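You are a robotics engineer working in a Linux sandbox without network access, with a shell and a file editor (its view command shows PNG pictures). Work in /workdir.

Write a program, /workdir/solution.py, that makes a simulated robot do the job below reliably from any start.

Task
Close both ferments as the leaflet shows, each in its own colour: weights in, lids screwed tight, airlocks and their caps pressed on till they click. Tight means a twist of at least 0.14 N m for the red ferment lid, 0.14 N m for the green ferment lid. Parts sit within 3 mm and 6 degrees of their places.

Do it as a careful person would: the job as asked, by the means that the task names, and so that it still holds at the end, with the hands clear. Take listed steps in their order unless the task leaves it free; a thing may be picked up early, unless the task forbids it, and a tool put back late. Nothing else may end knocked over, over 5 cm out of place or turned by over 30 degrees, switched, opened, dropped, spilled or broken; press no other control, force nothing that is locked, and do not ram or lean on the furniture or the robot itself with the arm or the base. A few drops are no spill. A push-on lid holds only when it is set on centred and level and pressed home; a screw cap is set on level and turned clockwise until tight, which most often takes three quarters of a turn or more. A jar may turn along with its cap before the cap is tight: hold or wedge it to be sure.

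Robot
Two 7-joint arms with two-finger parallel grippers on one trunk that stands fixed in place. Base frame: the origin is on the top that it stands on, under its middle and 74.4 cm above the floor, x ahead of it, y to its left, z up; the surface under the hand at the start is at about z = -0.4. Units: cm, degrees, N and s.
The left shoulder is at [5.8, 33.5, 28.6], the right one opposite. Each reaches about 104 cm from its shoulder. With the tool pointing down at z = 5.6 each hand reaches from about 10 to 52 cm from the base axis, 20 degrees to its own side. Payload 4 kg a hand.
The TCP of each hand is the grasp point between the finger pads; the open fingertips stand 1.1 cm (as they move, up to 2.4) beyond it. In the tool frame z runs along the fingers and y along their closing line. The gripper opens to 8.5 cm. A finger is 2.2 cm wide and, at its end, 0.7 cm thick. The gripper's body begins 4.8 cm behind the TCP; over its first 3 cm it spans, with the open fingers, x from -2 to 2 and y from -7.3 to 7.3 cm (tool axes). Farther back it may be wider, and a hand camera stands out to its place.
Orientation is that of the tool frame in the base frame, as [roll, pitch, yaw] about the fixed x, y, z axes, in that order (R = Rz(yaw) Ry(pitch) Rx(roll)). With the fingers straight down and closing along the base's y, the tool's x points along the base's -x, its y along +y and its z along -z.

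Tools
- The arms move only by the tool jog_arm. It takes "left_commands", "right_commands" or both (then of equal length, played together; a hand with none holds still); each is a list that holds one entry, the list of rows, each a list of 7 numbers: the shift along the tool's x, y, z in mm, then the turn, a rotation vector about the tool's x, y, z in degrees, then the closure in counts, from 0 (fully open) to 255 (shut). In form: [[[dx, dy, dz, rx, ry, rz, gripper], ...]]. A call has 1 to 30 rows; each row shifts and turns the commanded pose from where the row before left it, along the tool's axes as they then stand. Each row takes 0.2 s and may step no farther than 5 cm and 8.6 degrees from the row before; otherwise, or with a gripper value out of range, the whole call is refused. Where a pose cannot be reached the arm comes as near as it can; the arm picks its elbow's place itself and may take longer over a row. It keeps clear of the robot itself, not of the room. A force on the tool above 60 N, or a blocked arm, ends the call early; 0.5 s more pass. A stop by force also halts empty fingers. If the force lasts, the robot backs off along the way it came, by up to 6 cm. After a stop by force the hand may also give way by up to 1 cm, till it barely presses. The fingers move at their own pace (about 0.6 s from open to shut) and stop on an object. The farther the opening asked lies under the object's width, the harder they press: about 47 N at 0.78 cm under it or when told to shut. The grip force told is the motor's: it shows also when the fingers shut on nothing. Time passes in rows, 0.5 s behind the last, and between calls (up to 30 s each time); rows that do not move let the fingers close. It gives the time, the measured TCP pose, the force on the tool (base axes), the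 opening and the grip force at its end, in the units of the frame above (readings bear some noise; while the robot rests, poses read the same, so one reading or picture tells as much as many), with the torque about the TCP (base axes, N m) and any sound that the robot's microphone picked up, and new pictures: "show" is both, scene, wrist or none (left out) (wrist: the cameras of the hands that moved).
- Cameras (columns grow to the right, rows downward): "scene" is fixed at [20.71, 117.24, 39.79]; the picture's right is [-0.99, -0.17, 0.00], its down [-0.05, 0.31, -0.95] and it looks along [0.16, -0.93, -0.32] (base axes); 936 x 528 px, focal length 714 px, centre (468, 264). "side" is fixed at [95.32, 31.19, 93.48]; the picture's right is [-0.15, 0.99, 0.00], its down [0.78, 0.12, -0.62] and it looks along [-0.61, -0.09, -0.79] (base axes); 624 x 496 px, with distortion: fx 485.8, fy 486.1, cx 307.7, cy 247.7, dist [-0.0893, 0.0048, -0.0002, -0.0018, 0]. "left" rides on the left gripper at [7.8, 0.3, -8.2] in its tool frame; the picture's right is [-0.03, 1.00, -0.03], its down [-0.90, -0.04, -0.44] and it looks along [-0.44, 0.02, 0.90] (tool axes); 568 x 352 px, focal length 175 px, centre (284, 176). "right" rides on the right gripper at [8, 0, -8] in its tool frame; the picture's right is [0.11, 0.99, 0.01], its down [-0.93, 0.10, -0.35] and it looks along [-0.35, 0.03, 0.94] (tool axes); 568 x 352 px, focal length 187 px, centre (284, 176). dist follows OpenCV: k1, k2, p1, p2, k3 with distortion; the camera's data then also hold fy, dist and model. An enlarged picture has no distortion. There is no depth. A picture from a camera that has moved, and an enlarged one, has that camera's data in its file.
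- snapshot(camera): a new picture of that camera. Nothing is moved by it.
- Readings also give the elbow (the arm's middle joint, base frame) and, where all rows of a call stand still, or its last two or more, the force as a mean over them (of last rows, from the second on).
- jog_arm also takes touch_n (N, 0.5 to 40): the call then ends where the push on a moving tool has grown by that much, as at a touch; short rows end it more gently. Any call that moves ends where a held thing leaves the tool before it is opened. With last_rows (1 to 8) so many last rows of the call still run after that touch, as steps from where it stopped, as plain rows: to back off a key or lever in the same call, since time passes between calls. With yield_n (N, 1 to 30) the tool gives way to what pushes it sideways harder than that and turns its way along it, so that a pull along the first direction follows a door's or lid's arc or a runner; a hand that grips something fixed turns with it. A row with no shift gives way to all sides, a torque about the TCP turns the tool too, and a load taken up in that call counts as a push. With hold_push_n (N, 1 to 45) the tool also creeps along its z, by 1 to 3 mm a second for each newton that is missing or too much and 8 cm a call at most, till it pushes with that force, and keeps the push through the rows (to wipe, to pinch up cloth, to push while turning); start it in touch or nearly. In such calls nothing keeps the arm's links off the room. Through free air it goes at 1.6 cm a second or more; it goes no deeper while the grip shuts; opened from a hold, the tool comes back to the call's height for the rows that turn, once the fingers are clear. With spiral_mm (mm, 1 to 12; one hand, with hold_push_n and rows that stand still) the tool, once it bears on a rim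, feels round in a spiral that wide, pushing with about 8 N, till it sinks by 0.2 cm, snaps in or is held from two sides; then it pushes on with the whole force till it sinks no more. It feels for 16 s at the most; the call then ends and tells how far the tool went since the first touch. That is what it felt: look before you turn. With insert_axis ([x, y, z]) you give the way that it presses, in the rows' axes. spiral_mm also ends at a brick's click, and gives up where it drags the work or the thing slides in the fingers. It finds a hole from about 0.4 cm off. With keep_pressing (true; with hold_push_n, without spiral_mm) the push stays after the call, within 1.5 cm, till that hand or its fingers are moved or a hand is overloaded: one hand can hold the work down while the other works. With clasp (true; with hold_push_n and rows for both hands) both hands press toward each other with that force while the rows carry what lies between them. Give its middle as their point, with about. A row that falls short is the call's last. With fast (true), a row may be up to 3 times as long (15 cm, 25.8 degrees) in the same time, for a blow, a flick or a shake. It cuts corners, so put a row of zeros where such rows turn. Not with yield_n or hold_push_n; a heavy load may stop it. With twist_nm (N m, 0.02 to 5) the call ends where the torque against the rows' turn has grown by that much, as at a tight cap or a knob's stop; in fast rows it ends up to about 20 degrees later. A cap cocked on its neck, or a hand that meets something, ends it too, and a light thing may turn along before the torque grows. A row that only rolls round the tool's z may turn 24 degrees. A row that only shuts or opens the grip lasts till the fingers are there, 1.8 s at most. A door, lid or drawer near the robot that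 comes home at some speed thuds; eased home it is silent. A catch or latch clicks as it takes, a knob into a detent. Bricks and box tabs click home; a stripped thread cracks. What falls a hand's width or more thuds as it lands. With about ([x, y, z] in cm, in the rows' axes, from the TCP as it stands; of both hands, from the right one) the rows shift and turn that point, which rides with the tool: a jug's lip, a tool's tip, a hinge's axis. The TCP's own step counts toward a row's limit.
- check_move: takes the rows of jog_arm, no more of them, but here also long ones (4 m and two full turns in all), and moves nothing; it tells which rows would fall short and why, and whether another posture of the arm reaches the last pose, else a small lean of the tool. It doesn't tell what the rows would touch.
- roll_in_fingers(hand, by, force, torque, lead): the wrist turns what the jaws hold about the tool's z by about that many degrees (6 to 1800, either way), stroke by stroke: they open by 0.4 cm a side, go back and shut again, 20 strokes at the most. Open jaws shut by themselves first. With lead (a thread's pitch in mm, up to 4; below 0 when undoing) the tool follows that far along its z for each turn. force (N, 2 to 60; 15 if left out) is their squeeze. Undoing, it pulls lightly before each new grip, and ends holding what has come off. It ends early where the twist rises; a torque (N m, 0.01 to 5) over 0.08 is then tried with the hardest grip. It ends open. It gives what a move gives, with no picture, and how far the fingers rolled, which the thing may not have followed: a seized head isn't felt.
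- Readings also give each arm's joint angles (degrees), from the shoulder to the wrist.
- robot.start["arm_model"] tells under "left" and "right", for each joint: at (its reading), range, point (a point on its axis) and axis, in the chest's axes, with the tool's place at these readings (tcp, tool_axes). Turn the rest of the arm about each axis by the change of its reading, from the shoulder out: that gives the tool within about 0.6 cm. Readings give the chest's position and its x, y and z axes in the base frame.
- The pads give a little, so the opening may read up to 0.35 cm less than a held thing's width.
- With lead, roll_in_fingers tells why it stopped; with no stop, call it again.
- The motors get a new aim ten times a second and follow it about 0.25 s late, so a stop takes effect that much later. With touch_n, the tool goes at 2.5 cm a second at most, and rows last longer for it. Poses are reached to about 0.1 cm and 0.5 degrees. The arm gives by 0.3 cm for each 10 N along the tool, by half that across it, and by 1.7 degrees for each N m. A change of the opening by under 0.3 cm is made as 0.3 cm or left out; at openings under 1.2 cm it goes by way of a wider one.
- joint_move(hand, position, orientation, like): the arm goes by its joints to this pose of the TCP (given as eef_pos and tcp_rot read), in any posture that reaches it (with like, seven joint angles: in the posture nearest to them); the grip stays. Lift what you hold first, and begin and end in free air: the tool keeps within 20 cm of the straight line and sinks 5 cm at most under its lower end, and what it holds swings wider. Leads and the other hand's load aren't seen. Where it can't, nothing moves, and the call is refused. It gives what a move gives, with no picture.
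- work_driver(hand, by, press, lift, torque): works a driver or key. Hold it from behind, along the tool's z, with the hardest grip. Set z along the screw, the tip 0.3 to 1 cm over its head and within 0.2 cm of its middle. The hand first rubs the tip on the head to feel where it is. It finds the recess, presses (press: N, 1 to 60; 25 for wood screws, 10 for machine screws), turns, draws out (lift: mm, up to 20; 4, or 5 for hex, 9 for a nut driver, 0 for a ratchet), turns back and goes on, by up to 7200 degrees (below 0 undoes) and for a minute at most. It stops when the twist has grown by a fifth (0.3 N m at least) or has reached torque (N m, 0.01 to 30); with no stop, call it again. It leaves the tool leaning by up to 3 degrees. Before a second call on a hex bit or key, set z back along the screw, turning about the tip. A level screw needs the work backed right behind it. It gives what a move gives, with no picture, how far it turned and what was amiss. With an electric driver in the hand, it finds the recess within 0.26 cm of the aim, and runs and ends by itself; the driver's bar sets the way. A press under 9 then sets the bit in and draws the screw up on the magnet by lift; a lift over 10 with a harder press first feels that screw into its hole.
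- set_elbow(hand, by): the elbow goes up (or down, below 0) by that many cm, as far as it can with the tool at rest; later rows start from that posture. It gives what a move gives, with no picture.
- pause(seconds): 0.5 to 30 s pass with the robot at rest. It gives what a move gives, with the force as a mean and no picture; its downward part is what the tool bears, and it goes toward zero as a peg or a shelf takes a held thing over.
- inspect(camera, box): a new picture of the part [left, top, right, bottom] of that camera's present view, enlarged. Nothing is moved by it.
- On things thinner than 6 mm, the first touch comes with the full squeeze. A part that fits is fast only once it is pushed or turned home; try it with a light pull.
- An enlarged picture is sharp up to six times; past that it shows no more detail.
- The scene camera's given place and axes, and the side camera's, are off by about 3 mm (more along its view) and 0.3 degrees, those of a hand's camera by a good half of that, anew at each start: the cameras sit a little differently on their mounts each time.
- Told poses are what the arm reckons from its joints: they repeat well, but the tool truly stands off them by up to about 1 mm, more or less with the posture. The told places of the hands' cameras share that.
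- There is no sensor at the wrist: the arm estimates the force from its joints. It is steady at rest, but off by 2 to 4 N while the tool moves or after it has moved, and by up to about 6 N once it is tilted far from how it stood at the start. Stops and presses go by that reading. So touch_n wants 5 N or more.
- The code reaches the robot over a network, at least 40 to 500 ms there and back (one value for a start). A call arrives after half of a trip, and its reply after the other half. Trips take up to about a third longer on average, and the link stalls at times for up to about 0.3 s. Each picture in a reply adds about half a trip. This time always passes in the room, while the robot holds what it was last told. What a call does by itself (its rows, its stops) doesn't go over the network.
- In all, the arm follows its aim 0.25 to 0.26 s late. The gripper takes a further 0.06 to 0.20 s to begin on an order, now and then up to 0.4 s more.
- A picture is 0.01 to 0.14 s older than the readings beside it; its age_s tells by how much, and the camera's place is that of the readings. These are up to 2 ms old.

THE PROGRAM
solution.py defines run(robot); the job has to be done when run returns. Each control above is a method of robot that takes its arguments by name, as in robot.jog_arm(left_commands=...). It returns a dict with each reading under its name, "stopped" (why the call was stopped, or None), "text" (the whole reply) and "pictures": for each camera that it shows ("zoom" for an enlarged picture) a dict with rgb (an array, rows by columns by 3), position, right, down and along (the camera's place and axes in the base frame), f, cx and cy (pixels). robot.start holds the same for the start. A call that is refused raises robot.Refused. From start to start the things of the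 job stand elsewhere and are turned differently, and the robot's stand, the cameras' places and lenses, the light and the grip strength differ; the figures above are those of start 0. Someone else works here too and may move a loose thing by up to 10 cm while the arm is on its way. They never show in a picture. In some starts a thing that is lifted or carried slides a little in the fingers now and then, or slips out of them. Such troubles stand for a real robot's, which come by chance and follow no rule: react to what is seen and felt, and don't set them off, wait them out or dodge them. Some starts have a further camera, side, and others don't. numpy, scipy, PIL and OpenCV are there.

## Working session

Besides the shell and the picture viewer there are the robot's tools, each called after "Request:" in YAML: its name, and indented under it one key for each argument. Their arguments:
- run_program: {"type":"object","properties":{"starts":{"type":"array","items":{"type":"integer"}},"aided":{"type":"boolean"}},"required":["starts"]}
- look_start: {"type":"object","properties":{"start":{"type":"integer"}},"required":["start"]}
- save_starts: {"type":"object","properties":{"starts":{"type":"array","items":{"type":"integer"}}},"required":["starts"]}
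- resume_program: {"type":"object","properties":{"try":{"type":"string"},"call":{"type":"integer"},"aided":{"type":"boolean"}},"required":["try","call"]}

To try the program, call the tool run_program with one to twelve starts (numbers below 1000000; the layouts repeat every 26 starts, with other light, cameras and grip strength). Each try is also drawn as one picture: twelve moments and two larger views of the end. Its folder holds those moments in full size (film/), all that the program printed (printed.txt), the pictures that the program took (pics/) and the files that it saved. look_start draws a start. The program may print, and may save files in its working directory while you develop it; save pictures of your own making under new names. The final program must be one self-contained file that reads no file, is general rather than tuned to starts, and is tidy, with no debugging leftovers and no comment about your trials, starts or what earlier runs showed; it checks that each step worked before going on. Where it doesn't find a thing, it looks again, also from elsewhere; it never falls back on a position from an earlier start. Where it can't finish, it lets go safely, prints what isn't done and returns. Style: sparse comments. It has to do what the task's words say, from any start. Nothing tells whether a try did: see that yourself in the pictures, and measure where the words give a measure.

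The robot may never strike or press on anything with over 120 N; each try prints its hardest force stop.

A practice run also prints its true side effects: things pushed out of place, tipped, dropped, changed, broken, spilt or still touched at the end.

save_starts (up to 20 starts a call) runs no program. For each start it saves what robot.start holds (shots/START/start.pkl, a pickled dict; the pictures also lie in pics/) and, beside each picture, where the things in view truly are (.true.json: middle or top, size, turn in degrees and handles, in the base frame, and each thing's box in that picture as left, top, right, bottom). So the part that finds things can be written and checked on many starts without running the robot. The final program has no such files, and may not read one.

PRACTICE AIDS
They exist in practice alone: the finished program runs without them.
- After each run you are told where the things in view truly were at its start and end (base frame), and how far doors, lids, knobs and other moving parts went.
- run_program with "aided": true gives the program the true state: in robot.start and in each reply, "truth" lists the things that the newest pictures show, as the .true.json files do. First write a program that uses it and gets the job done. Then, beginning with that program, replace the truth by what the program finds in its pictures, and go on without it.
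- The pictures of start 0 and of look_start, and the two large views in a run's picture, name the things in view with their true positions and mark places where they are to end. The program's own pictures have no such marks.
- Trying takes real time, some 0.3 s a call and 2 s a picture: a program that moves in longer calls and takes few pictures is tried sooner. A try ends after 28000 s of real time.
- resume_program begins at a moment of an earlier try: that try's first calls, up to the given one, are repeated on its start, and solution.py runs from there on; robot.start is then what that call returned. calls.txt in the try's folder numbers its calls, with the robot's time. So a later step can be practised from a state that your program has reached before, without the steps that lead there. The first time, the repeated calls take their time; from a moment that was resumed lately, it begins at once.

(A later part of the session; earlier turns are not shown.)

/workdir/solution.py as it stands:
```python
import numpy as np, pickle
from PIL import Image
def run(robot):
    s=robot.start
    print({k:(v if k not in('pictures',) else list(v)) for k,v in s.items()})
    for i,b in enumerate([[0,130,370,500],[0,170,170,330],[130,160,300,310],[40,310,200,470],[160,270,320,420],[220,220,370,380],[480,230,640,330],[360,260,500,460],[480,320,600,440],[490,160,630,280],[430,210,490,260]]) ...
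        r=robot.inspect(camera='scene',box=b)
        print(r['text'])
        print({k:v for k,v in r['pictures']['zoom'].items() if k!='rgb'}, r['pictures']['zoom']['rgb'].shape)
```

View /workdir/runs/002_start0/pics/001_zoom.png

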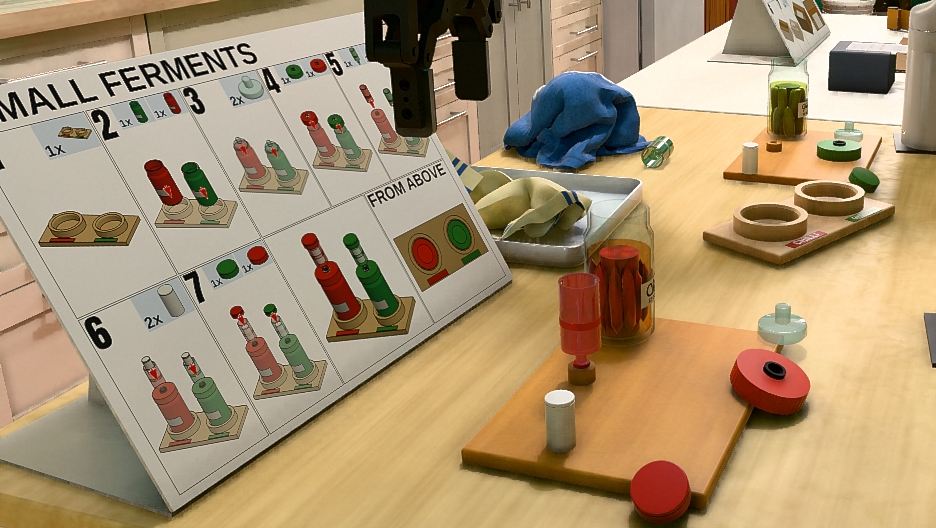

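View /workdir/runs/002_start0/pics/003_zoom.png

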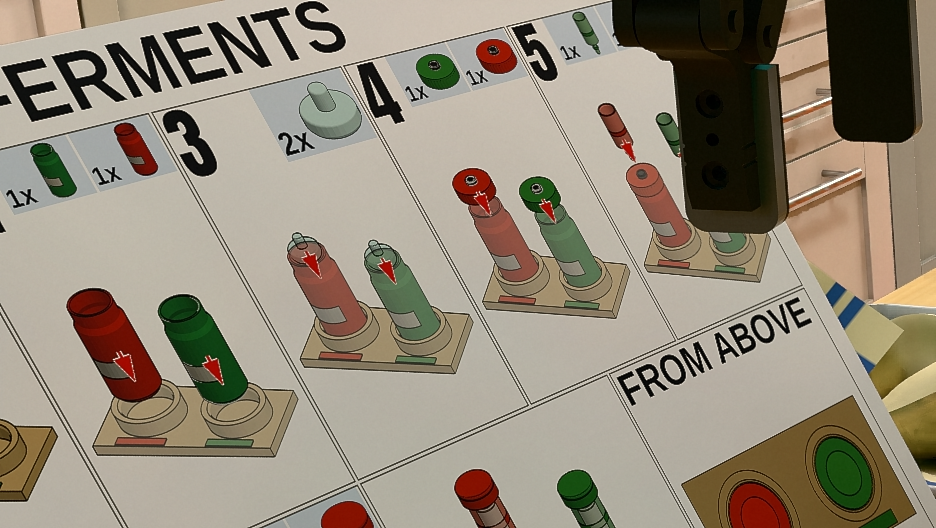

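View /workdir/runs/002_start0/pics/005_zoom.png

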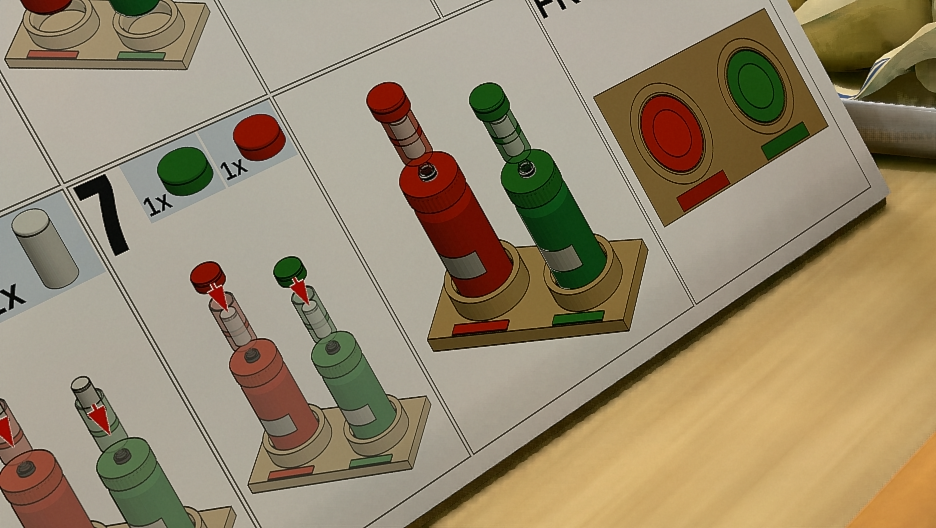

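View /workdir/runs/002_start0/pics/007_zoom.png

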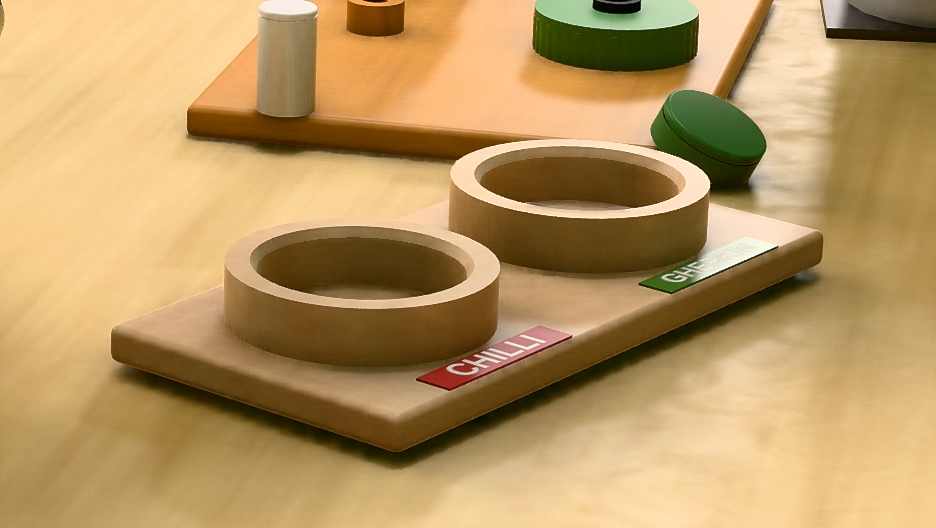

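View /workdir/runs/002_start0/pics/008_zoom.png

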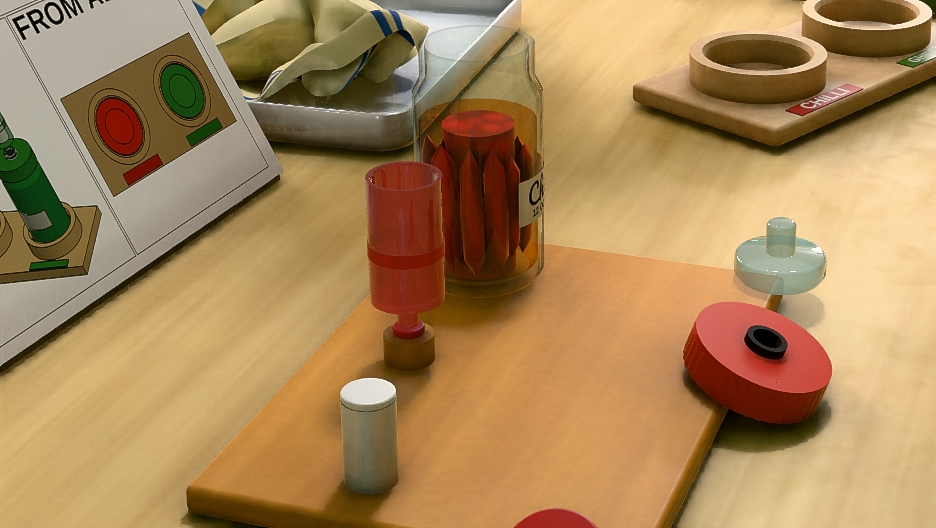

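View /workdir/runs/002_start0/pics/010_zoom.png

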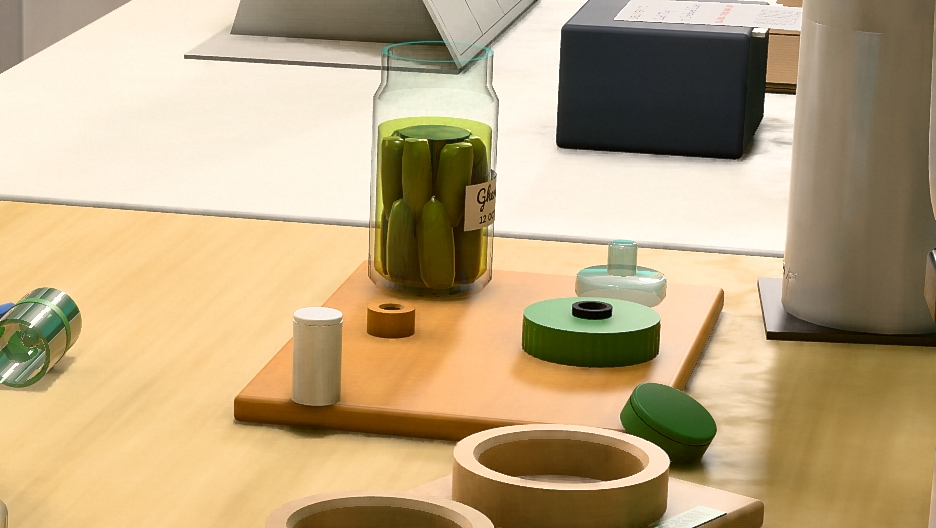

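```bash
cd /workdir; cat > tl.py <<'E'
import json,glob,pickle,sys
import numpy as np
def truth(s):
    T={}
    for f in sorted(glob.glob(f'shots/{s}/pics/*.true.json')):
        for t in json.load(open(f))['things']:
            T[(t['name'],tuple(t['centre']))]=t
    return list(T.values())
if __name__=='__main__':
  for s in map(int,sys.argv[1:]):
    st=pickle.load(open(f'shots/{s}/start.pkl','rb'))
    print('==',s,list(st['pictures']),st['left_eef_pos'],st['right_eef_pos'],st['pictures']['scene']['position'])
    o=[]
    for t in sorted(truth(s),key=lambda t:t['name']):
        n=t['name'].replace('ferment ','').replace('airlock','al').replace('green','g').replace('red','r').replace('pickle ','')
        o.append(f"{n} {t['centre'][0]},{t['centre'][1]},{t['centre'][2]}"+(f" y{t['yaw']:.0f}" if 'yaw' in t and (t['tilt']>60 or n in('stand','leaflet') or 'board' in n or 'jar' in n) else '')+(f" T{t['tilt']}" if t.get('tilt') else ''))
    print('; '.join(o))
E
python3 tl.py $(seq 0 19)
```

```text
== 0 ['scene', 'right', 'left', 'side'] [43.5, 61.17, 26.71] [37.39, 4.16, 30.76] [ 20.71 117.24  39.79]
al bell 38.5,56.6,2.7; al bell 31.2,-11.5,2.7; butter muslin 59.4,12.0,2.8; chilli board 34.7,47.3,0.8 y-99; chilli jar 38.1,38.5,6.6 y-90; leaflet 65.9,44.7,12.9 y-104; stand 23.6,6.3,1.3 y-124; gherkin jar 27.5,-31.2,6.6 y-105; g al 44.6,-19.3,1.2 y-6 T90; g al cap 16.4,-9.7,1.1 T27; g lid 19.7,-21.2,1.8; weight 24.2,36.6,2.2; weight 18.3,-30.1,2.2; r al 39.4,47.1,5.1; r al cap 30.6,61.4,1.1 T29; r lid 24.5,46.0,1.6 T19
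== 1 ['scene', 'right', 'left', 'side'] [42.98, 16.38, 26.62] [49.81, -21.58, 30.53] [ 9.71 94.66 44.57]
al bell 21.1,41.5,2.4; al bell 38.3,-33.2,2.4; butter muslin 57.3,1.3,2.5; chilli jar 22.1,26.4,6.2 y-110; enamel tray 54.9,-1.6,0.5; leaflet 47.4,37.1,12.5 y-83; stand 23.5,-12.5,0.9 y-52; gherkin jar 38.2,-52.2,6.2 y-91; g al 41.1,-42.0,2.1 y-33 T90; g al cap 31.5,-33.7,1.1; g lid 28.3,-44.3,1.5; weight 18.3,15.3,1.5 T33; weight 29.1,-53.3,1.9; r al 33.2,31.5,0.9 y-2 T90; r al cap 17.4,42.0,0.9 T32; r lid 12.8,24.1,1.2 T19
== 2 ['scene', 'right', 'left', 'side'] [43.69, 14.18, 33.07] [47.13, -27.01, 28.32] [ 41.22 115.1   69.69]
al bell 39.4,33.5,3.1; al bell 29.8,-35.0,3.1; butter muslin 59.8,-9.1,3.2; chilli jar 37.8,20.2,6.9 y7; enamel tray 57.8,-12.3,1.2; leaflet 58.5,24.8,13.2 y-86; stand 25.5,-14.4,1.6 y-66; gherkin jar 30.4,-53.2,6.9 y-100; g al 37.5,-45.7,1.7 y-82 T92; g al cap 24.1,-36.3,1.8; g lid 21.8,-43.9,2.2; weight 22.1,18.3,2.6; weight 21.2,-52.9,2.6; r al 37.4,28.5,2.8 y-50 T90; r al cap 28.1,38.1,1.8; r lid 26.5,28.2,2.2
== 3 ['scene', 'right', 'left', 'side'] [45.77, 4.33, 25.22] [42.76, -33.57, 28.11] [  5.51 130.24  54.06]
al bell 29.1,20.0,2.4; al bell 31.1,-43.5,2.4; blue t-shirt 48.8,-42.6,1.7; butter muslin 52.8,-15.0,2.4; chilli jar 46.2,16.7,4.8 y-104 T53; leaflet 61.7,26.0,12.5 y-107; stand 21.4,-13.2,0.9 y-130; gherkin jar 26.2,-51.0,6.2 y-104; g al 37.1,-32.5,0.9 y-133 T90; g al cap 18.2,-33.2,1.1; g lid 18.3,-41.1,1.5; weight 21.2,20.7,1.5 T36; weight 17.1,-50.0,1.9; r al 33.9,34.9,2.1 y-26 T90; r al cap 24.3,29.2,1.1; r lid 41.9,35.3,1.5
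== 4 ['scene', 'right', 'left', 'side'] [54.11, 4.92, 29.98] [54.82, -46.54, 27.6] [29.26 83.68 48.57]
al bell 36.8,26.7,2.3; al bell 29.9,-47.3,2.3; blue t-shirt 49.0,-51.3,2.1; chilli jar 39.5,12.6,6.1 y118; enamel tray 55.2,-23.1,0.4; leaflet 61.6,15.3,12.4 y-100; stand 23.1,-17.5,0.8 y-128; gherkin jar 21.5,-61.8,6.1 y-112; g al 24.0,-53.4,4.6; g al cap 16.3,-39.1,1.0; g lid 15.1,-50.8,1.4; weight 25.1,10.6,1.8; weight 12.6,-59.4,1.8; r al 43.5,31.2,2.0 y68 T90; r al cap 33.7,34.9,0.7 T31; r lid 30.5,22.5,1.4
== 5 ['scene', 'right', 'left', 'side'] [47.77, 25.89, 25.58] [43.99, -13.3, 29.29] [-78.57  75.26  57.28]
al bell 24.1,45.5,2.9; al bell 36.6,-27.1,2.9; butter muslin 55.2,7.8,3.0; chilli jar 29.8,24.6,6.8 y134; enamel tray 53.6,4.3,1.1; leaflet 49.2,40.1,13.1 y-81; stand 29.8,-7.5,1.5 y-98; gherkin jar 36.8,-44.3,6.8 y-89; g al 21.9,-28.0,2.6 y-70 T90; g al cap 32.0,-26.8,1.7; g lid 26.6,-36.8,2.0; weight 15.1,21.4,2.4; weight 27.7,-45.7,2.4; r al 38.8,31.4,1.4 y156 T91; r al cap 31.5,41.0,1.3 T29; r lid 19.9,33.3,2.0
== 6 ['scene', 'right', 'left', 'side'] [45.2, 8.04, 31.94] [47.17, -27.07, 31.8] [-48.95 -73.43  46.31]
al bell 28.5,35.7,2.4; al bell 23.4,-35.4,2.4; butter muslin 60.4,-10.2,2.5; chilli jar 36.3,18.6,6.2 y89; enamel tray 58.5,-13.6,0.5; leaflet 58.0,29.1,12.5 y-99; stand 23.6,-11.6,0.9 y-124; gherkin jar 35.7,-52.7,6.2 y-95; g al 45.8,-42.4,0.9 y141 T90; g al cap 30.2,-33.7,1.1; g lid 26.3,-44.2,1.5; weight 26.3,14.7,1.9; weight 26.5,-53.2,1.9; r al 30.0,22.4,2.1 y0 T90; r al cap 22.4,34.0,1.1; r lid 21.6,22.7,1.5
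== 7 ['scene', 'right', 'left', 'side'] [40.63, 21.59, 29.53] [50.02, -21.39, 28.89] [ 14.73 -99.14  33.39]
al bell 28.1,43.0,2.2; al bell 34.6,-26.1,2.2; blue t-shirt 63.1,-34.1,2.4; chilli board 24.9,33.2,0.3 y-78; chilli jar 41.7,28.1,4.4 y101 T59; leaflet 51.7,40.0,12.3 y-75; stand 31.1,-8.4,0.7 y-107; gherkin jar 43.2,-44.8,6.0 y-86; g al 41.8,-36.2,4.5; g al cap 18.3,43.6,0.9; g lid 32.7,-37.7,1.3; weight 27.3,21.8,1.7; weight 34.2,-46.6,1.7; r al 27.1,37.3,1.9 y-58 T90; r al cap 30.4,-28.0,0.9; r lid 20.4,32.7,1.3
== 8 ['scene', 'right', 'left', 'side'] [48.53, 24.42, 24.94] [42.89, -16.57, 31.26] [ 15.93 122.15  70.33]
al bell 20.2,48.4,0.2 y176 T89; al bell 38.5,-37.7,2.3; butter muslin 50.9,-3.1,2.3; chilli jar 17.6,39.2,6.1 y-94; enamel tray 49.5,-6.6,0.4; leaflet 50.7,31.1,12.4 y-81; stand 22.6,0.7,0.8 y-55; gherkin jar 35.7,-43.6,6.1 y-90; g al 34.8,-35.0,4.6; g al cap 21.5,-25.9,1.0; g lid 25.6,-35.9,1.4; weight 21.0,19.8,1.4 T34; weight 26.5,-44.9,1.8; r al 31.9,26.7,1.9 y130 T92; r al cap 32.9,32.8,0.6 T28; r lid 17.0,28.6,1.4
== 9 ['scene', 'right', 'left', 'side'] [53.57, 9.02, 25.91] [45.64, -29.51, 33.7] [   3.1  -102.47   47.9 ]
al bell 39.8,32.6,0.4 y-88 T89; al bell 30.0,-35.1,2.5; butter muslin 53.0,-7.0,2.5; chilli jar 21.4,17.1,6.3 y-2; enamel tray 52.2,-10.7,0.6; leaflet 59.1,30.1,12.6 y-81; stand 23.1,-9.9,1.0 y-65; gherkin jar 39.1,-53.4,6.3 y-88; g al 48.4,-29.7,1.0 y-135 T90; g al cap 23.5,-36.9,1.2; g lid 28.7,-46.1,1.6; weight 31.1,35.9,2.0; weight 30.0,-55.0,2.0; r al 33.8,21.9,2.2 y-112 T90; r al cap 24.2,35.5,1.2; r lid 23.2,27.6,1.6
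== 10 ['scene', 'right', 'left', 'side'] [35.93, 53.63, 34.84] [37.42, 4.5, 24.04] [ 19.04 114.46  40.07]
al bell 46.5,60.9,2.7; al bell 30.3,-7.9,2.7; butter muslin 60.7,13.2,2.8; chilli board 39.3,50.4,0.8 y-95; chilli jar 43.4,41.8,6.5 y-86; enamel tray 58.3,10.2,0.8; stand 31.8,20.0,1.2 y-107; gherkin jar 30.7,-27.6,6.5 y-102; g al 31.5,-18.9,5.0; g al cap 23.8,-8.3,1.4; g lid 22.4,-18.0,1.8; weight 28.6,40.5,1.8 T33; weight 37.5,-13.9,1.7 T29; r al 37.4,38.9,2.4 y-59 T90; r al cap 39.4,61.2,1.4; r lid 34.9,51.2,1.8
== 11 ['scene', 'right', 'left', 'side'] [47.99, 61.64, 29.4] [36.98, 6.4, 33.12] [ 10.78 109.23  53.1 ]
al bell 39.4,59.0,2.6; al bell 32.1,-6.4,2.6; butter muslin 59.2,14.6,2.7; chilli board 38.7,52.2,0.7 y-99; chilli jar 52.4,39.8,4.9 y-21 T57; leaflet 65.5,48.7,12.8 y-94; stand 31.7,21.1,1.2 y-68; gherkin jar 31.9,-24.9,6.5 y-101; g al 42.3,-11.7,1.1 y-5 T90; g al cap 36.6,-18.3,1.4; g lid 23.5,-15.5,1.7; weight 31.8,39.7,1.8 T36; weight 22.7,-24.4,2.1; r al 20.9,51.6,1.1 y-9 T90; r al cap 47.4,59.0,1.4; r lid 35.1,62.3,1.7
== 12 ['scene', 'right', 'left', 'side'] [45.73, 4.91, 26.7] [41.68, -34.88, 29.5] [93.69 51.91 51.93]
al bell 40.7,35.5,0.9 y-7 T89; al bell 33.8,-45.8,3.0; butter muslin 53.5,-16.6,3.1; chilli board 32.8,21.0,1.1 y-95; chilli jar 36.2,14.8,6.8 y81; leaflet 60.4,18.1,13.1 y-96; stand 24.0,-13.1,1.5 y-102; gherkin jar 29.1,-57.7,6.8 y-102; g al 29.1,-40.0,2.7 y-66 T90; g al cap 18.6,-37.9,1.7; g lid 20.8,-48.2,2.1; weight 27.6,12.9,2.5; weight 20.0,-57.1,2.5; r al 35.9,24.9,2.7 y-60 T90; r al cap 28.6,31.9,1.7; r lid 27.0,22.7,2.1
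== 13 ['scene', 'right', 'left', 'side'] [45.71, 5.08, 26.34] [43.7, -32.39, 29.54] [-29.95 -89.75  54.99]
al bell 12.7,15.5,0.6 y90 T89; al bell 33.6,-36.3,2.7; butter muslin 59.7,-7.8,2.8; chilli jar 32.3,26.4,6.6 y-91; enamel tray 58.4,-11.4,0.9; leaflet 52.5,26.5,12.9 y-81; stand 30.5,-15.3,1.3 y-101; gherkin jar 37.2,-54.7,6.6 y-93; g al 36.7,-46.0,5.1; g al cap 27.0,-38.0,1.5; g lid 27.5,-46.5,1.8; weight 20.4,15.4,2.2; weight 28.0,-55.5,2.2; r al 28.4,36.6,2.4 y-66 T90; r al cap 19.3,37.2,1.5; r lid 20.7,31.0,1.8
== 14 ['scene', 'right', 'left', 'side'] [36.13, 45.35, 34.66] [37.54, 2.46, 33.02] [-10.1  108.68  47.17]
al bell 24.4,60.3,3.0; al bell 42.0,-11.7,3.0; butter muslin 52.6,19.0,3.0; chilli jar 25.9,41.9,6.8 y102; enamel tray 51.3,15.4,1.1; leaflet 49.9,54.9,13.1 y-83; stand 20.6,9.0,1.5 y-51; gherkin jar 41.7,-24.8,6.8 y-79; g al 39.2,-16.4,5.3; g al cap 24.3,-11.7,1.7; g lid 30.4,-19.0,2.1; weight 18.0,40.1,2.5; weight 32.9,-27.7,2.5; r al 28.0,50.7,2.7 y-54 T90; r al cap 12.1,58.7,1.7; r lid 20.0,50.1,2.1
== 15 ['scene', 'right', 'left', 'side'] [40.5, 21.83, 31.27] [48.62, -24.22, 24.91] [19.64 97.86 40.11]
al bell 28.6,41.6,2.6; al bell 25.8,-31.7,2.6; blue t-shirt 53.9,-43.6,2.6; chilli jar 26.3,18.0,6.5 y10; enamel tray 53.7,-4.6,0.8; leaflet 53.5,33.1,12.8 y-91; stand 19.3,-10.4,1.2 y-95; gherkin jar 30.8,-46.9,6.5 y-85; g al 39.2,-27.4,1.1 y180 T90; g al cap 23.2,-27.4,1.4; g lid 20.1,-40.1,1.7; weight 16.9,17.8,2.1; weight 21.8,-48.9,2.1; r al 27.8,23.9,2.3 y-43 T90; r al cap 17.7,41.8,1.4; r lid 21.4,26.9,1.7
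== 16 ['scene', 'right', 'left', 'side'] [43.99, 13.35, 33.72] [49.61, -22.2, 25.16] [-1.71 92.69 34.47]
al bell 29.3,35.3,2.4; al bell 41.9,-33.6,2.4; blue t-shirt 65.6,-41.0,2.6; butter muslin 53.6,-3.5,2.5; chilli jar 30.0,19.6,6.3 y63; enamel tray 53.4,-7.3,0.6; stand 26.6,-11.5,1.0 y-62; gherkin jar 40.7,-50.2,6.3 y-94; g al 40.5,-41.5,4.8; g al cap 32.2,-31.5,1.2; g lid 31.3,-41.8,1.5; weight 20.8,17.7,1.9; weight 31.5,-50.8,1.9; r al 32.9,36.0,2.1 y-82 T90; r al cap 21.3,37.4,1.2; r lid 18.9,26.4,1.5
== 17 ['scene', 'right', 'left', 'side'] [46.83, 27.63, 29.23] [45.4, -7.57, 34.45] [ 8.73 95.52 47.24]
al bell 27.4,41.7,3.0; al bell 29.1,-22.5,0.9 y174 T89; butter muslin 55.3,-1.4,3.0; chilli board 28.4,33.0,1.1 y-102; chilli jar 43.1,20.7,2.8 y83 T90; leaflet 59.4,32.2,13.1 y-88; stand 21.6,1.8,1.5 y-63; gherkin jar 24.6,-46.0,6.8 y-104; g al 24.2,-27.4,2.7 y-111 T90; g al cap 16.6,-26.3,1.7; g lid 16.6,-36.2,2.1; weight 25.7,23.9,2.5; weight 15.4,-45.1,2.5; r al 20.9,32.1,2.7 y-97 T90; r al cap 39.9,40.3,1.4 T31; r lid 27.3,47.1,1.8 T19
== 18 ['scene', 'right', 'left', 'side'] [36.56, 8.88, 33.62] [48.23, -25.08, 30.63] [12.12 86.56 58.67]
al bell 36.1,35.5,2.6; al bell 24.7,-31.3,2.6; blue t-shirt 54.0,-47.9,2.3; butter muslin 53.8,-10.9,2.7; chilli jar 37.2,22.3,6.4 y-110; enamel tray 52.0,-14.3,0.7; stand 20.8,-7.1,1.1 y-119; gherkin jar 24.4,-50.4,6.4 y-105; g al 41.0,-44.0,1.1 y-18 T90; g al cap 15.4,-28.6,1.3 T6; g lid 16.6,-40.5,1.7; weight 26.7,22.3,2.1; weight 15.3,-49.4,2.1; r al 29.0,39.8,2.3 y-77 T90; r al cap 21.6,24.5,1.0 T29; r lid 28.0,31.2,1.7
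== 19 ['scene', 'right', 'left', 'side'] [43.46, 14.93, 31.63] [51.65, -28.26, 24.43] [-63.54  84.97  52.58]
al bell 20.9,32.0,3.1; al bell 37.3,-32.6,3.1; butter muslin 53.8,-9.2,3.2; chilli jar 44.5,20.0,4.4 y-88 T72; enamel tray 51.8,-12.5,1.2; leaflet 58.2,25.7,13.2 y-86; stand 30.3,-11.1,1.6 y-85; gherkin jar 41.1,-51.3,6.9 y-90; g al 40.3,-42.6,5.4; g al cap 27.3,-33.5,1.8; g lid 31.1,-43.5,2.2; weight 22.5,13.7,2.6; weight 32.0,-52.5,2.6; r al 32.4,38.6,2.8 y41 T90; r al cap 20.6,36.7,1.8; r lid 28.9,18.5,2.2
```

```bash
cd /workdir; mkdir -p tmp; python3 -c "
from PIL import Image
for k in range(2):
    W=Image.new('RGB',(624*3,352*4))
    for i in range(12):
        s=k*12+i
        if s<20: W.paste(Image.open(f'shots/{s}/pics/000_scene.png').resize((624,352)),(i%3*624,i//3*352))
    W.save(f'tmp/sc{k}.png')
"
```

```text
(no output)
```

View /workdir/tmp/sc0.png

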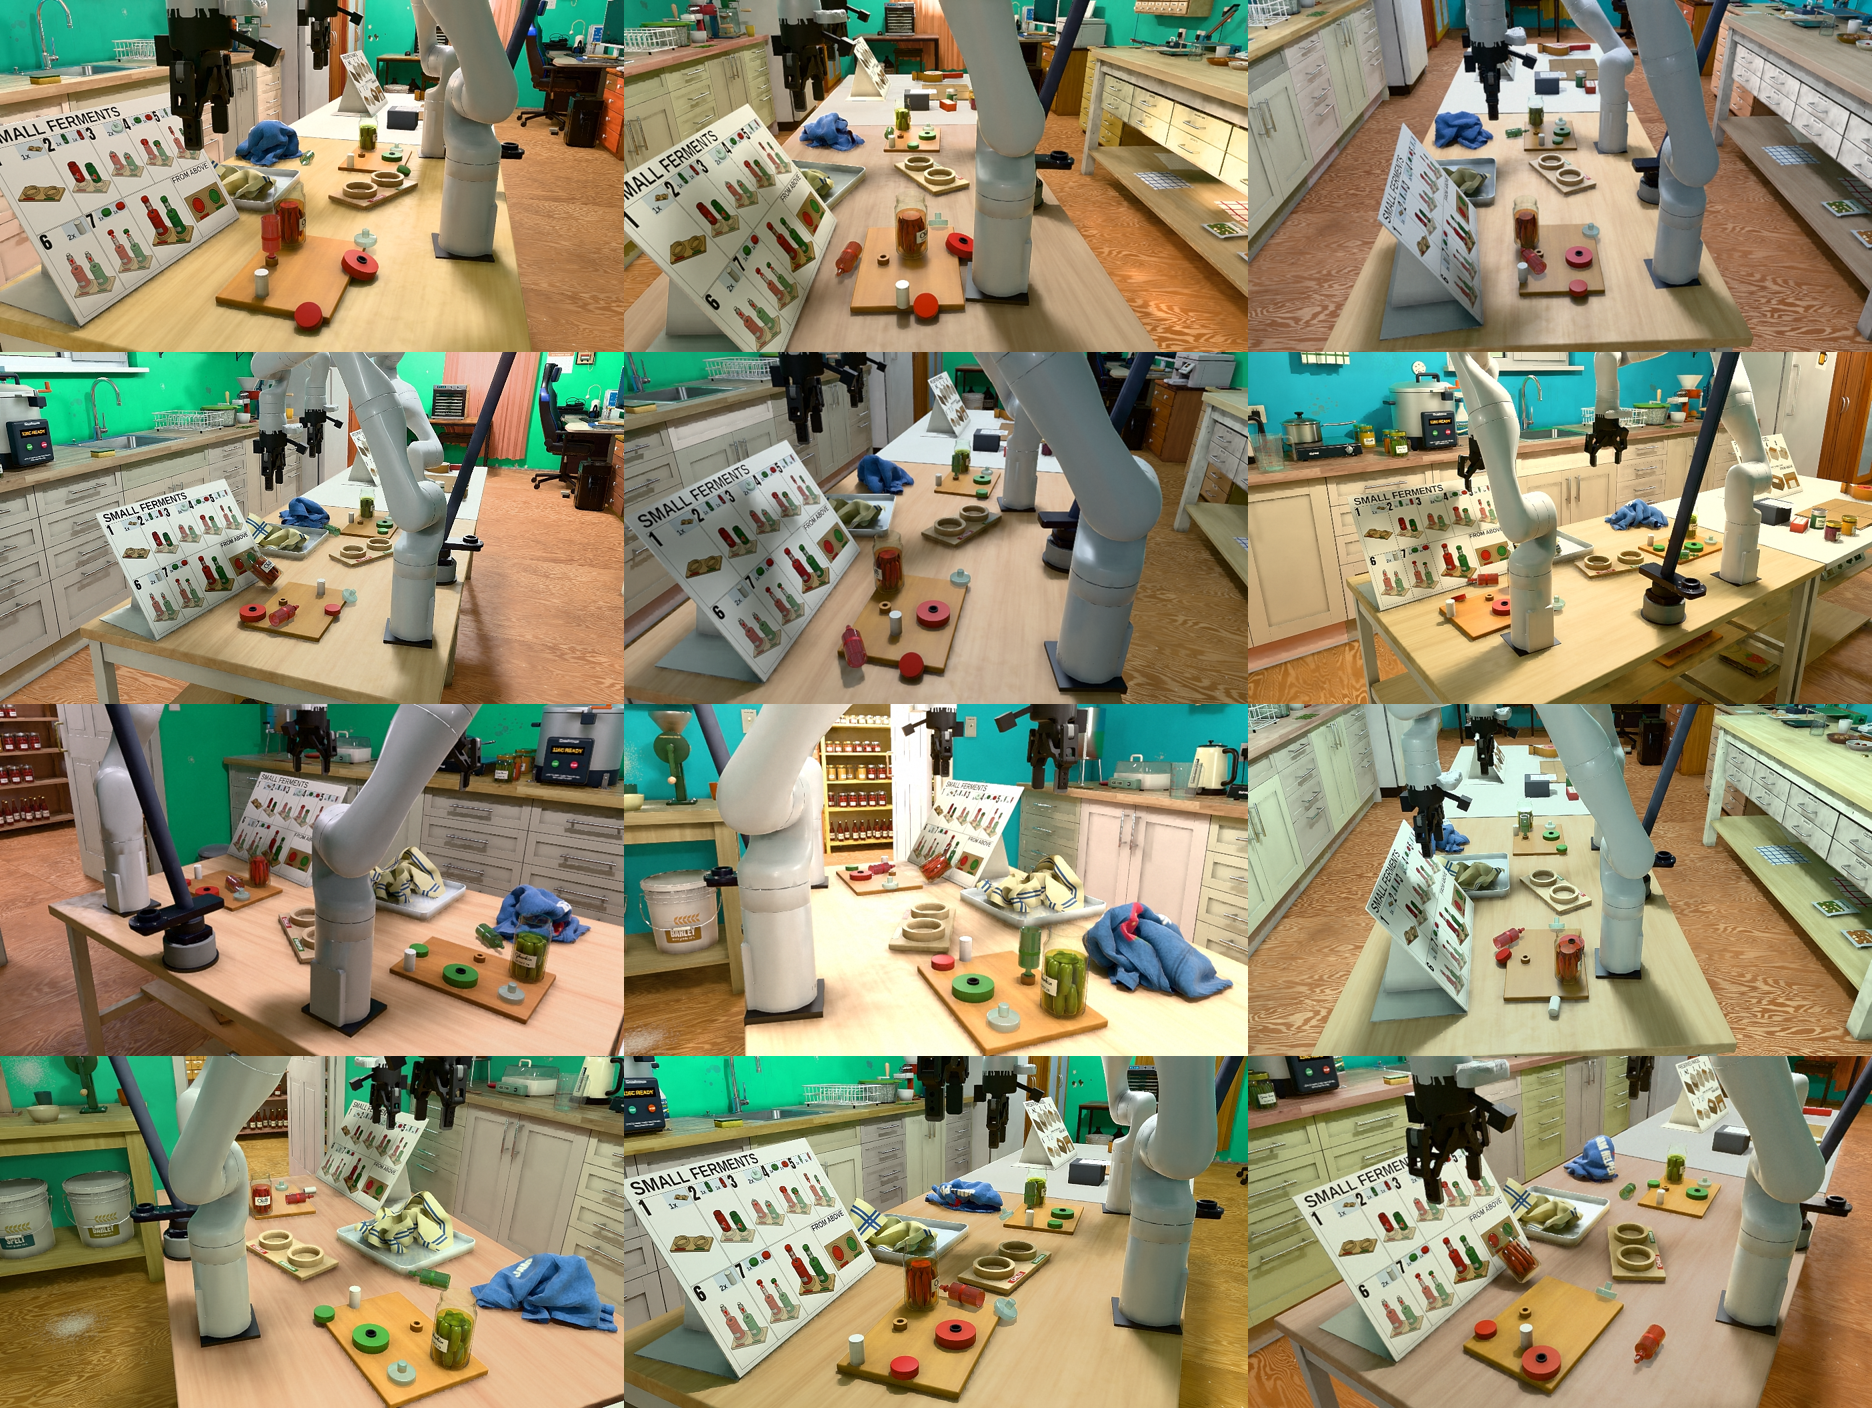

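Request:
save_starts:
  starts: [26,27,28,29,30,31,32,33,34,35,36,37,38,39,40,41,42,43,44,45]

```text
shots/26: start.pkl, pics/000_scene.true.json, pics/000_right.true.json, pics/000_left.true.json, pics/000_side.true.json
shots/27: start.pkl, pics/000_scene.true.json, pics/000_right.true.json, pics/000_left.true.json, pics/000_side.true.json
shots/28: start.pkl, pics/000_scene.true.json, pics/000_right.true.json, pics/000_left.true.json, pics/000_side.true.json
shots/29: start.pkl, pics/000_scene.true.json, pics/000_right.true.json, pics/000_left.true.json, pics/000_side.true.json
shots/30: start.pkl, pics/000_scene.true.json, pics/000_right.true.json, pics/000_left.true.json, pics/000_side.true.json
shots/31: start.pkl, pics/000_scene.true.json, pics/000_right.true.json, pics/000_left.true.json, pics/000_side.true.json
shots/32: start.pkl, pics/000_scene.true.json, pics/000_right.true.json, pics/000_left.true.json, pics/000_side.true.json
shots/33: start.pkl, pics/000_scene.true.json, pics/000_right.true.json, pics/000_left.true.json, pics/000_side.true.json
shots/34: start.pkl, pics/000_scene.true.json, pics/000_right.true.json, pics/000_left.true.json, pics/000_side.true.json
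shots/35: start.pkl, pics/000_scene.true.json, pics/000_right.true.json, pics/000_left.true.json, pics/000_side.true.json
shots/36: start.pkl, pics/000_scene.true.json, pics/000_right.true.json, pics/000_left.true.json, pics/000_side.true.json
shots/37: start.pkl, pics/000_scene.true.json, pics/000_right.true.json, pics/000_left.true.json, pics/000_side.true.json
shots/38: start.pkl, pics/000_scene.true.json, pics/000_right.true.json, pics/000_left.true.json, pics/000_side.true.json
shots/39: start.pkl, pics/000_scene.true.json, pics/000_right.true.json, pics/000_left.true.json, pics/000_side.true.json
shots/40: start.pkl, pics/000_scene.true.json, pics/000_right.true.json, pics/000_left.true.json, pics/000_side.true.json
shots/41: start.pkl, pics/000_scene.true.json, pics/000_right.true.json, pics/000_left.true.json, pics/000_side.true.json
shots/42: start.pkl, pics/000_scene.true.json, pics/000_right.true.json, pics/000_left.true.json, pics/000_side.true.json
shots/43: start.pkl, pics/000_scene.true.json, pics/000_right.true.json, pics/000_left.true.json, pics/000_side.true.json
shots/44: start.pkl, pics/000_scene.true.json, pics/000_right.true.json, pics/000_left.true.json, pics/000_side.true.json
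shots/45: start.pkl, pics/000_scene.true.json, pics/000_right.true.json, pics/000_left.true.json, pics/000_side.true.json
```

```bash
cd /workdir; python3 tl.py 26 27 29 33 43 45; free -g; python3 -c "
import cv2,scipy,numpy;print(cv2.__version__,scipy.__version__,numpy.__version__)"; pip list 2>/dev/null | head -40; which gcc g++ cc clang
```

```text
== 26 ['scene', 'right', 'left', 'side'] [45.07, 57.23, 30.78] [37.46, 2.4, 31.79] [ 36.59 111.76  56.4 ]
al bell 38.5,56.6,2.7; al bell 31.2,-11.5,2.7; butter muslin 59.4,12.0,2.8; chilli board 34.7,47.3,0.8 y-99; chilli jar 38.1,38.5,6.6 y-90; leaflet 65.9,44.7,12.9 y-104; stand 23.6,6.3,1.3 y-124; gherkin jar 27.5,-31.2,6.6 y-105; g al 44.6,-19.3,1.2 y-6 T90; g al cap 16.4,-9.7,1.1 T27; g lid 19.7,-21.2,1.8; weight 24.2,36.6,2.2; weight 18.3,-30.1,2.2; r al 39.4,47.1,5.1; r al cap 30.6,61.4,1.1 T29; r lid 24.5,46.0,1.6 T19
== 27 ['scene', 'right', 'left', 'side'] [42.49, 17.56, 30.83] [47.28, -26.89, 29.74] [-67.01  94.96  57.06]
al bell 21.1,41.5,2.4; al bell 38.3,-33.2,2.4; blue t-shirt 61.2,-41.2,2.0; butter muslin 57.3,1.3,2.5; chilli jar 22.1,26.4,6.2 y-110; leaflet 47.4,37.1,12.5 y-83; stand 23.5,-12.5,0.9 y-52; gherkin jar 38.2,-52.2,6.2 y-91; g al 41.1,-42.0,2.1 y-33 T90; g al cap 31.5,-33.7,1.1; g lid 28.3,-44.3,1.5; weight 18.3,15.3,1.5 T33; weight 29.1,-53.3,1.9; r al 33.2,31.5,0.9 y-2 T90; r al cap 17.4,42.0,0.9 T32; r lid 12.8,24.1,1.2 T19
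== 29 ['scene', 'right', 'left', 'side'] [37.59, -1.81, 23.94] [49.65, -54.45, 27.59] [13.34 93.43 49.81]
al bell 29.1,20.0,2.4; al bell 31.2,-43.5,2.4; blue t-shirt 48.8,-42.6,1.7; butter muslin 52.8,-15.0,2.4; chilli jar 46.2,16.7,4.8 y-104 T53; enamel tray 50.4,-18.0,0.5; stand 21.4,-13.2,0.9 y-130; gherkin jar 26.2,-51.0,6.2 y-104; g al 37.1,-32.5,0.9 y-133 T90; g al cap 18.3,-33.2,1.1; g lid 18.4,-41.1,1.5; weight 21.2,20.7,1.5 T36; weight 17.1,-50.0,1.9; r al 33.9,34.9,2.1 y-26 T90; r al cap 24.3,29.2,1.1; r lid 41.9,35.3,1.5
== 33 ['scene', 'right', 'left', 'side'] [53.78, 23.25, 24.6] [44.32, -12.08, 32.07] [-70.15  88.21  39.55]
al bell 28.1,43.0,2.2; al bell 34.7,-26.1,2.2; butter muslin 59.1,6.5,2.3; chilli jar 41.7,28.1,4.4 y101 T59; enamel tray 58.1,2.8,0.3; leaflet 51.7,40.0,12.3 y-75; stand 31.1,-8.3,0.7 y-107; gherkin jar 43.2,-44.8,6.0 y-86; g al 41.8,-36.2,4.5; g al cap 18.3,43.6,0.9; g lid 32.7,-37.7,1.3; weight 27.3,21.8,1.7; weight 34.2,-46.6,1.7; r al 27.1,37.3,1.9 y-58 T90; r al cap 30.4,-28.0,0.9; r lid 20.3,32.7,1.3
== 43 ['scene', 'right', 'left', 'side'] [46.78, 27.76, 30.63] [44.21, -12.66, 28.84] [-30.69  79.23  50.16]
al bell 27.4,41.7,3.0; al bell 29.1,-22.5,0.9 y174 T89; butter muslin 55.3,-1.4,3.0; chilli jar 43.1,20.7,2.8 y83 T90; enamel tray 53.0,-4.4,1.1; leaflet 59.4,32.2,13.1 y-88; stand 21.6,1.8,1.5 y-63; gherkin jar 24.6,-46.0,6.8 y-104; g al 24.2,-27.4,2.7 y-111 T90; g al cap 16.6,-26.3,1.7; g lid 16.6,-36.2,2.1; weight 25.6,23.9,2.5; weight 15.4,-45.1,2.5; r al 20.9,32.1,2.7 y-97 T90; r al cap 39.9,40.3,1.4 T31; r lid 27.3,47.1,1.8 T19
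== 45 ['scene', 'right', 'left', 'side'] [44.75, 10.54, 29.06] [48.11, -25.3, 33.28] [-85.4  121.1   50.81]
al bell 20.9,32.0,3.1; al bell 37.3,-32.6,3.1; butter muslin 53.8,-9.2,3.2; chilli jar 44.5,20.0,4.4 y-88 T72; enamel tray 51.8,-12.5,1.2; leaflet 58.2,25.7,13.2 y-86; stand 30.3,-11.1,1.6 y-85; gherkin jar 41.1,-51.3,6.9 y-90; g al 40.3,-42.6,5.4; g al cap 27.3,-33.5,1.8; g lid 31.1,-43.5,2.2; weight 22.5,13.7,2.6; weight 32.0,-52.5,2.6; r al 32.4,38.6,2.8 y41 T90; r al cap 20.6,36.7,1.8; r lid 28.9,18.5,2.2
               total        used        free      shared  buff/cache   available
Mem:               3           0           3           0           0           3
Swap:              0           0           0
4.12.0 1.16.1 2.3.5which: no gcc in (/usr/local/sbin:/usr/local/bin:/usr/sbin:/usr/bin:/sbin:/bin)
which: no g++ in (/usr/local/sbin:/usr/local/bin:/usr/sbin:/usr/bin:/sbin:/bin)
which: no cc in (/usr/local/sbin:/usr/local/bin:/usr/sbin:/usr/bin:/sbin:/bin)
which: no clang in (/usr/local/sbin:/usr/local/bin:/usr/sbin:/usr/bin:/sbin:/bin)
```

```bash
cd /workdir; mkdir -p dev; cat > dev/base0.py <<'E'
import numpy as np, pickle, time, os, sys
import cv2
from scipy.spatial.transform import Rotation as Rot
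UP=np.array([0,0,1.]); DOWN=np.diag([-1.,1,-1])
def unit(v):
    v=np.asarray(v,float); return v/np.linalg.norm(v,axis=-1,keepdims=True)
def rot(axis,deg): return Rot.from_rotvec(unit(axis)*np.radians(deg)).as_matrix()
class H:
    def __init__(s,robot,side):
        s.r=robot; s.side=side; s.last=robot.start; s.grip=0
    def pose(s):
        return np.array(s.last[s.side+'_eef_pos']),Rot.from_euler('xyz',s.last[s.side+'_tcp_rot'],degrees=True).as_matrix()
    def g(s,k): return s.last[s.side+'_'+k]
    def rep(s,tag=''):
        l=s.last
        ex=[x for x in l['text'].split('\n') if not x.startswith(('left_','right_','chest','clock'))]
        print(tag,'t',l['clock'],s.g('eef_pos'),s.g('tcp_rot'),'F',s.g('contact_force'),'M',s.g('moment'),'w',s.g('gripper_width'),s.g('gripper_force'),ex,flush=True)
    def jog(s,rows,**kw):
        s.last=s.r.jog_arm(**{s.side+'_commands':[[[float(v) for v in r] for r in rows]]},**kw); return s.last
    def go(s,p,R=None,step=3,ang=7,**kw):
        p=np.asarray(p,float)
        p0,R0=s.pose()
        if R is None: R=R0
        w=Rot.from_matrix(R0.T@R).as_rotvec()
        n=int(max(1,np.ceil(np.linalg.norm(p-p0)/step),np.ceil(np.degrees(np.linalg.norm(w))/ang)))
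        rows=[]
        for i in range(n):
            Ri=R0@Rot.from_rotvec(w*i/n).as_matrix()
            rows.append([*(Ri.T@(p-p0)*10/n),*np.degrees(w/n),s.grip])
        for i in range(0,n,30):
            s.jog(rows[i:i+30],**kw)
            if s.last['stopped']: break
        return s.last
    def setgrip(s,c,n=1):
        s.grip=c; s.jog([[0]*6+[c]]*n)
    def width(s,w): s.setgrip(int(np.clip(255*(1-w/8.5),0,255)))
    def mount(s):
        st=s.r.start
        if not hasattr(s,'m'):
            c=s.r.snapshot(camera=s.side)['pictures'][s.side]
            p,R=s.pose()
            s.m=(R.T@(c['position']-p),R.T@np.array([c['right'],c['down'],c['along']]).T,c['f'],c['cx'],c['cy'])
        return s.m
    def zoom(s,P,z):
        t,M,f,cx,cy=s.mount(); p,R=s.pose()
        v=(R@M).T@(np.asarray(P)-p-R@t); u=cx+f*v[0]/v[2]; w=cy+f*v[1]/v[2]
        hw,hh=cx/z,cy/z
        u=np.clip(u,hw,2*cx-hw); w=np.clip(w,hh,2*cy-hh)
        r=s.r.inspect(camera=s.side,box=[int(u-hw),int(w-hh),int(u+hw),int(w+hh)])
        return r
def fixzoom(robot,c,name,P,z):
    v=np.array([c['right'],c['down'],c['along']])@(np.asarray(P)-c['position']); u=c['cx']+c['f']*v[0]/v[2]; w=c['cy']+c['f']*v[1]/v[2]
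    Hh,W=c['rgb'].shape[:2]; hw,hh=W/2/z,Hh/2/z
    u=np.clip(u,hw,W-hw); w=np.clip(w,hh,Hh-hh)
    return robot.inspect(camera=name,box=[int(u-hw),int(w-hh),int(u+hw),int(w+hh)])
def tr(rep,name,near=None):
    c=[t for t in rep['truth'] if t['name']==name]
    if not c: return None
    if near is not None: c.sort(key=lambda t:np.linalg.norm(np.array(t['centre'][:2])-near[:2]))
    return c[0]
E
cat > dev/e1.py <<'E'
def run(robot):
    T0=time.time()
    print(os.getcwd(),os.cpu_count(),cv2.__version__)
    st=robot.start
    for k,c in st['pictures'].items(): print(k,c['rgb'].shape,c['f'])
    h=H(robot,'right'); print(h.mount())
    for n,z in [('gherkin jar',3.5),('green airlock',5),('green ferment lid',6),('pickle weight',6),('airlock bell',6),('red airlock cap',6),('ferment stand',5)]:
        fixzoom(robot,st['pictures']['scene'],'scene',tr(st,n,np.array([30,-40]))['centre'],z)
    print('real',time.time()-T0)
    h.go([33,-20,18],DOWN); h.rep('go'); print(h.last['text'])
    print('real',time.time()-T0)
    fixzoom(robot,st['pictures']['scene'],'scene',[33,-20,30],1.8)
    h.go([33,-20,18],rot(UP,-90)@DOWN); h.rep('go'); print(h.g('joint angles'))
    print('real',time.time()-T0)
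    for c in [0,40,80,120,160,200,230,255]:
        h.setgrip(c); h.rep(f'grip{c}')
        if c in (0,80,160,255):
            fixzoom(robot,st['pictures']['scene'],'scene',[33,-20,24],3)
            robot.snapshot(camera='right')
    print('real',time.time()-T0)
    h.setgrip(0)
    h.last=robot.joint_move(hand='right',position=[35,-40,35],orientation=[180,0,180]); h.rep('jm'); print(h.last['text'])
    print('real',time.time()-T0)
    r=robot.check_move(right_commands=[[[200,0,300,0,0,0,0]]]); print(r)
    print('real',time.time()-T0)
    robot.pause(seconds=10)
    print('real',time.time()-T0)
E
cat dev/base0.py dev/e1.py > solution.py; python3 -c "
import pickle,numpy as np
from scipy.spatial.transform import Rotation as Rot
np.set_printoptions(precision=2,suppress=True)
for s in list(range(0,14)):
    st=pickle.load(open(f'shots/{s}/start.pkl','rb'))
    o=[]
    for h in('left','right'):
        c=st['pictures'][h];R=Rot.from_euler('xyz',st[h+'_tcp_rot'],degrees=True).as_matrix()
        o+=[R.T@(c['position']-st[h+'_eef_pos']),R.T@c['along'],c['f'],c['rgb'].shape[:2]]
    print(s,*o,st['chest position'],st['pictures']['side']['position'],'dist' in c)
"
```

```text
0 [ 7.84  0.33 -8.18] [-0.44  0.01  0.9 ] 175.0 (352, 568) [ 7.97 -0.09 -7.98] [-0.35  0.03  0.94] 187.1 (352, 568) [-0.0, -0.01, 28.59] [95.32 31.19 93.48] False
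1 [ 7.67  0.2  -8.23] [-0.48  0.04  0.88] 185.5 (352, 568) [ 7.74 -0.41 -8.44] [-0.36  0.    0.93] 161.3 (352, 568) [0.0, 0.0, 28.58] [ -9.72 -60.51  99.5 ] False
2 [ 7.81 -0.   -8.49] [-0.37 -0.03  0.93] 185.3 (352, 568) [ 8.12 -0.27 -8.24] [-0.4   0.03  0.92] 154.9 (352, 568) [0.01, -0.01, 28.58] [-12.2  -97.67 110.72] False
3 [ 7.62 -0.43 -8.66] [-0.37 -0.04  0.93] 188.6 (352, 568) [ 7.98 -0.02 -8.33] [-0.41 -0.    0.91] 179.7 (352, 568) [-0.01, 0.0, 28.59] [-33.39 109.   146.19] False
4 [ 8.33 -0.16 -8.66] [-0.48 -0.06  0.87] 179.4 (352, 568) [ 7.37 -0.27 -7.98] [-0.37  0.02  0.93] 181.4 (352, 568) [0.0, 0.0, 28.6] [-16.98 -50.1  102.  ] False
5 [ 8.25  0.18 -8.57] [-0.45  0.02  0.89] 176.3 (352, 568) [ 7.4  -0.55 -8.47] [-0.43 -0.02  0.9 ] 166.8 (352, 568) [-0.02, 0.0, 28.58] [ -46.82 -129.59  107.07] False
6 [ 7.49 -0.11 -8.44] [-0.36 -0.04  0.93] 176.6 (352, 568) [ 8.04  0.4  -8.25] [-0.48 -0.06  0.88] 169.0 (352, 568) [0.0, 0.01, 28.57] [-8.97 72.69 77.35] False
7 [ 8.13  0.08 -8.28] [-0.37 -0.07  0.93] 176.6 (352, 568) [ 8.07  0.55 -8.21] [-0.42 -0.07  0.9 ] 180.3 (352, 568) [0.0, -0.02, 28.58] [-71.01  95.38 127.5 ] False
8 [ 7.39  0.41 -8.28] [-0.44 -0.    0.9 ] 160.4 (352, 568) [ 7.51  0.1  -8.62] [-0.49 -0.05  0.87] 159.1 (352, 568) [0.01, 0.0, 28.6] [-106.49  132.9   139.77] False
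9 [ 7.92 -0.22 -8.28] [-0.5   0.    0.87] 168.2 (352, 568) [ 7.77 -0.42 -8.06] [-0.5   0.01  0.87] 175.7 (352, 568) [0.0, -0.01, 28.57] [-20.85  79.68 112.09] False
10 [ 8.03  0.54 -8.62] [-0.38  0.07  0.92] 164.1 (352, 568) [ 7.8  -0.53 -8.45] [-0.48  0.04  0.88] 159.6 (352, 568) [0.0, 0.01, 28.58] [  8.11 119.8  103.42] False
11 [ 7.63  0.38 -8.27] [-0.47  0.03  0.88] 167.3 (352, 568) [ 8.05 -0.57 -8.17] [-0.41  0.03  0.91] 184.2 (352, 568) [0.0, -0.01, 28.56] [-20.05 107.23 158.67] False
12 [ 7.44 -0.36 -8.08] [-0.4  -0.01  0.92] 164.3 (352, 568) [ 7.8   0.44 -8.59] [-0.41  0.01  0.91] 166.0 (352, 568) [-0.01, 0.01, 28.59] [-18.22 -68.71  88.15] False
13 [ 7.62 -0.03 -8.69] [-0.36  0.01  0.93] 164.7 (352, 568) [ 7.97 -0.5  -8.13] [-0.4   0.    0.92] 185.1 (352, 568) [-0.01, 0.01, 28.57] [-27.48 -90.37 117.08] False
```

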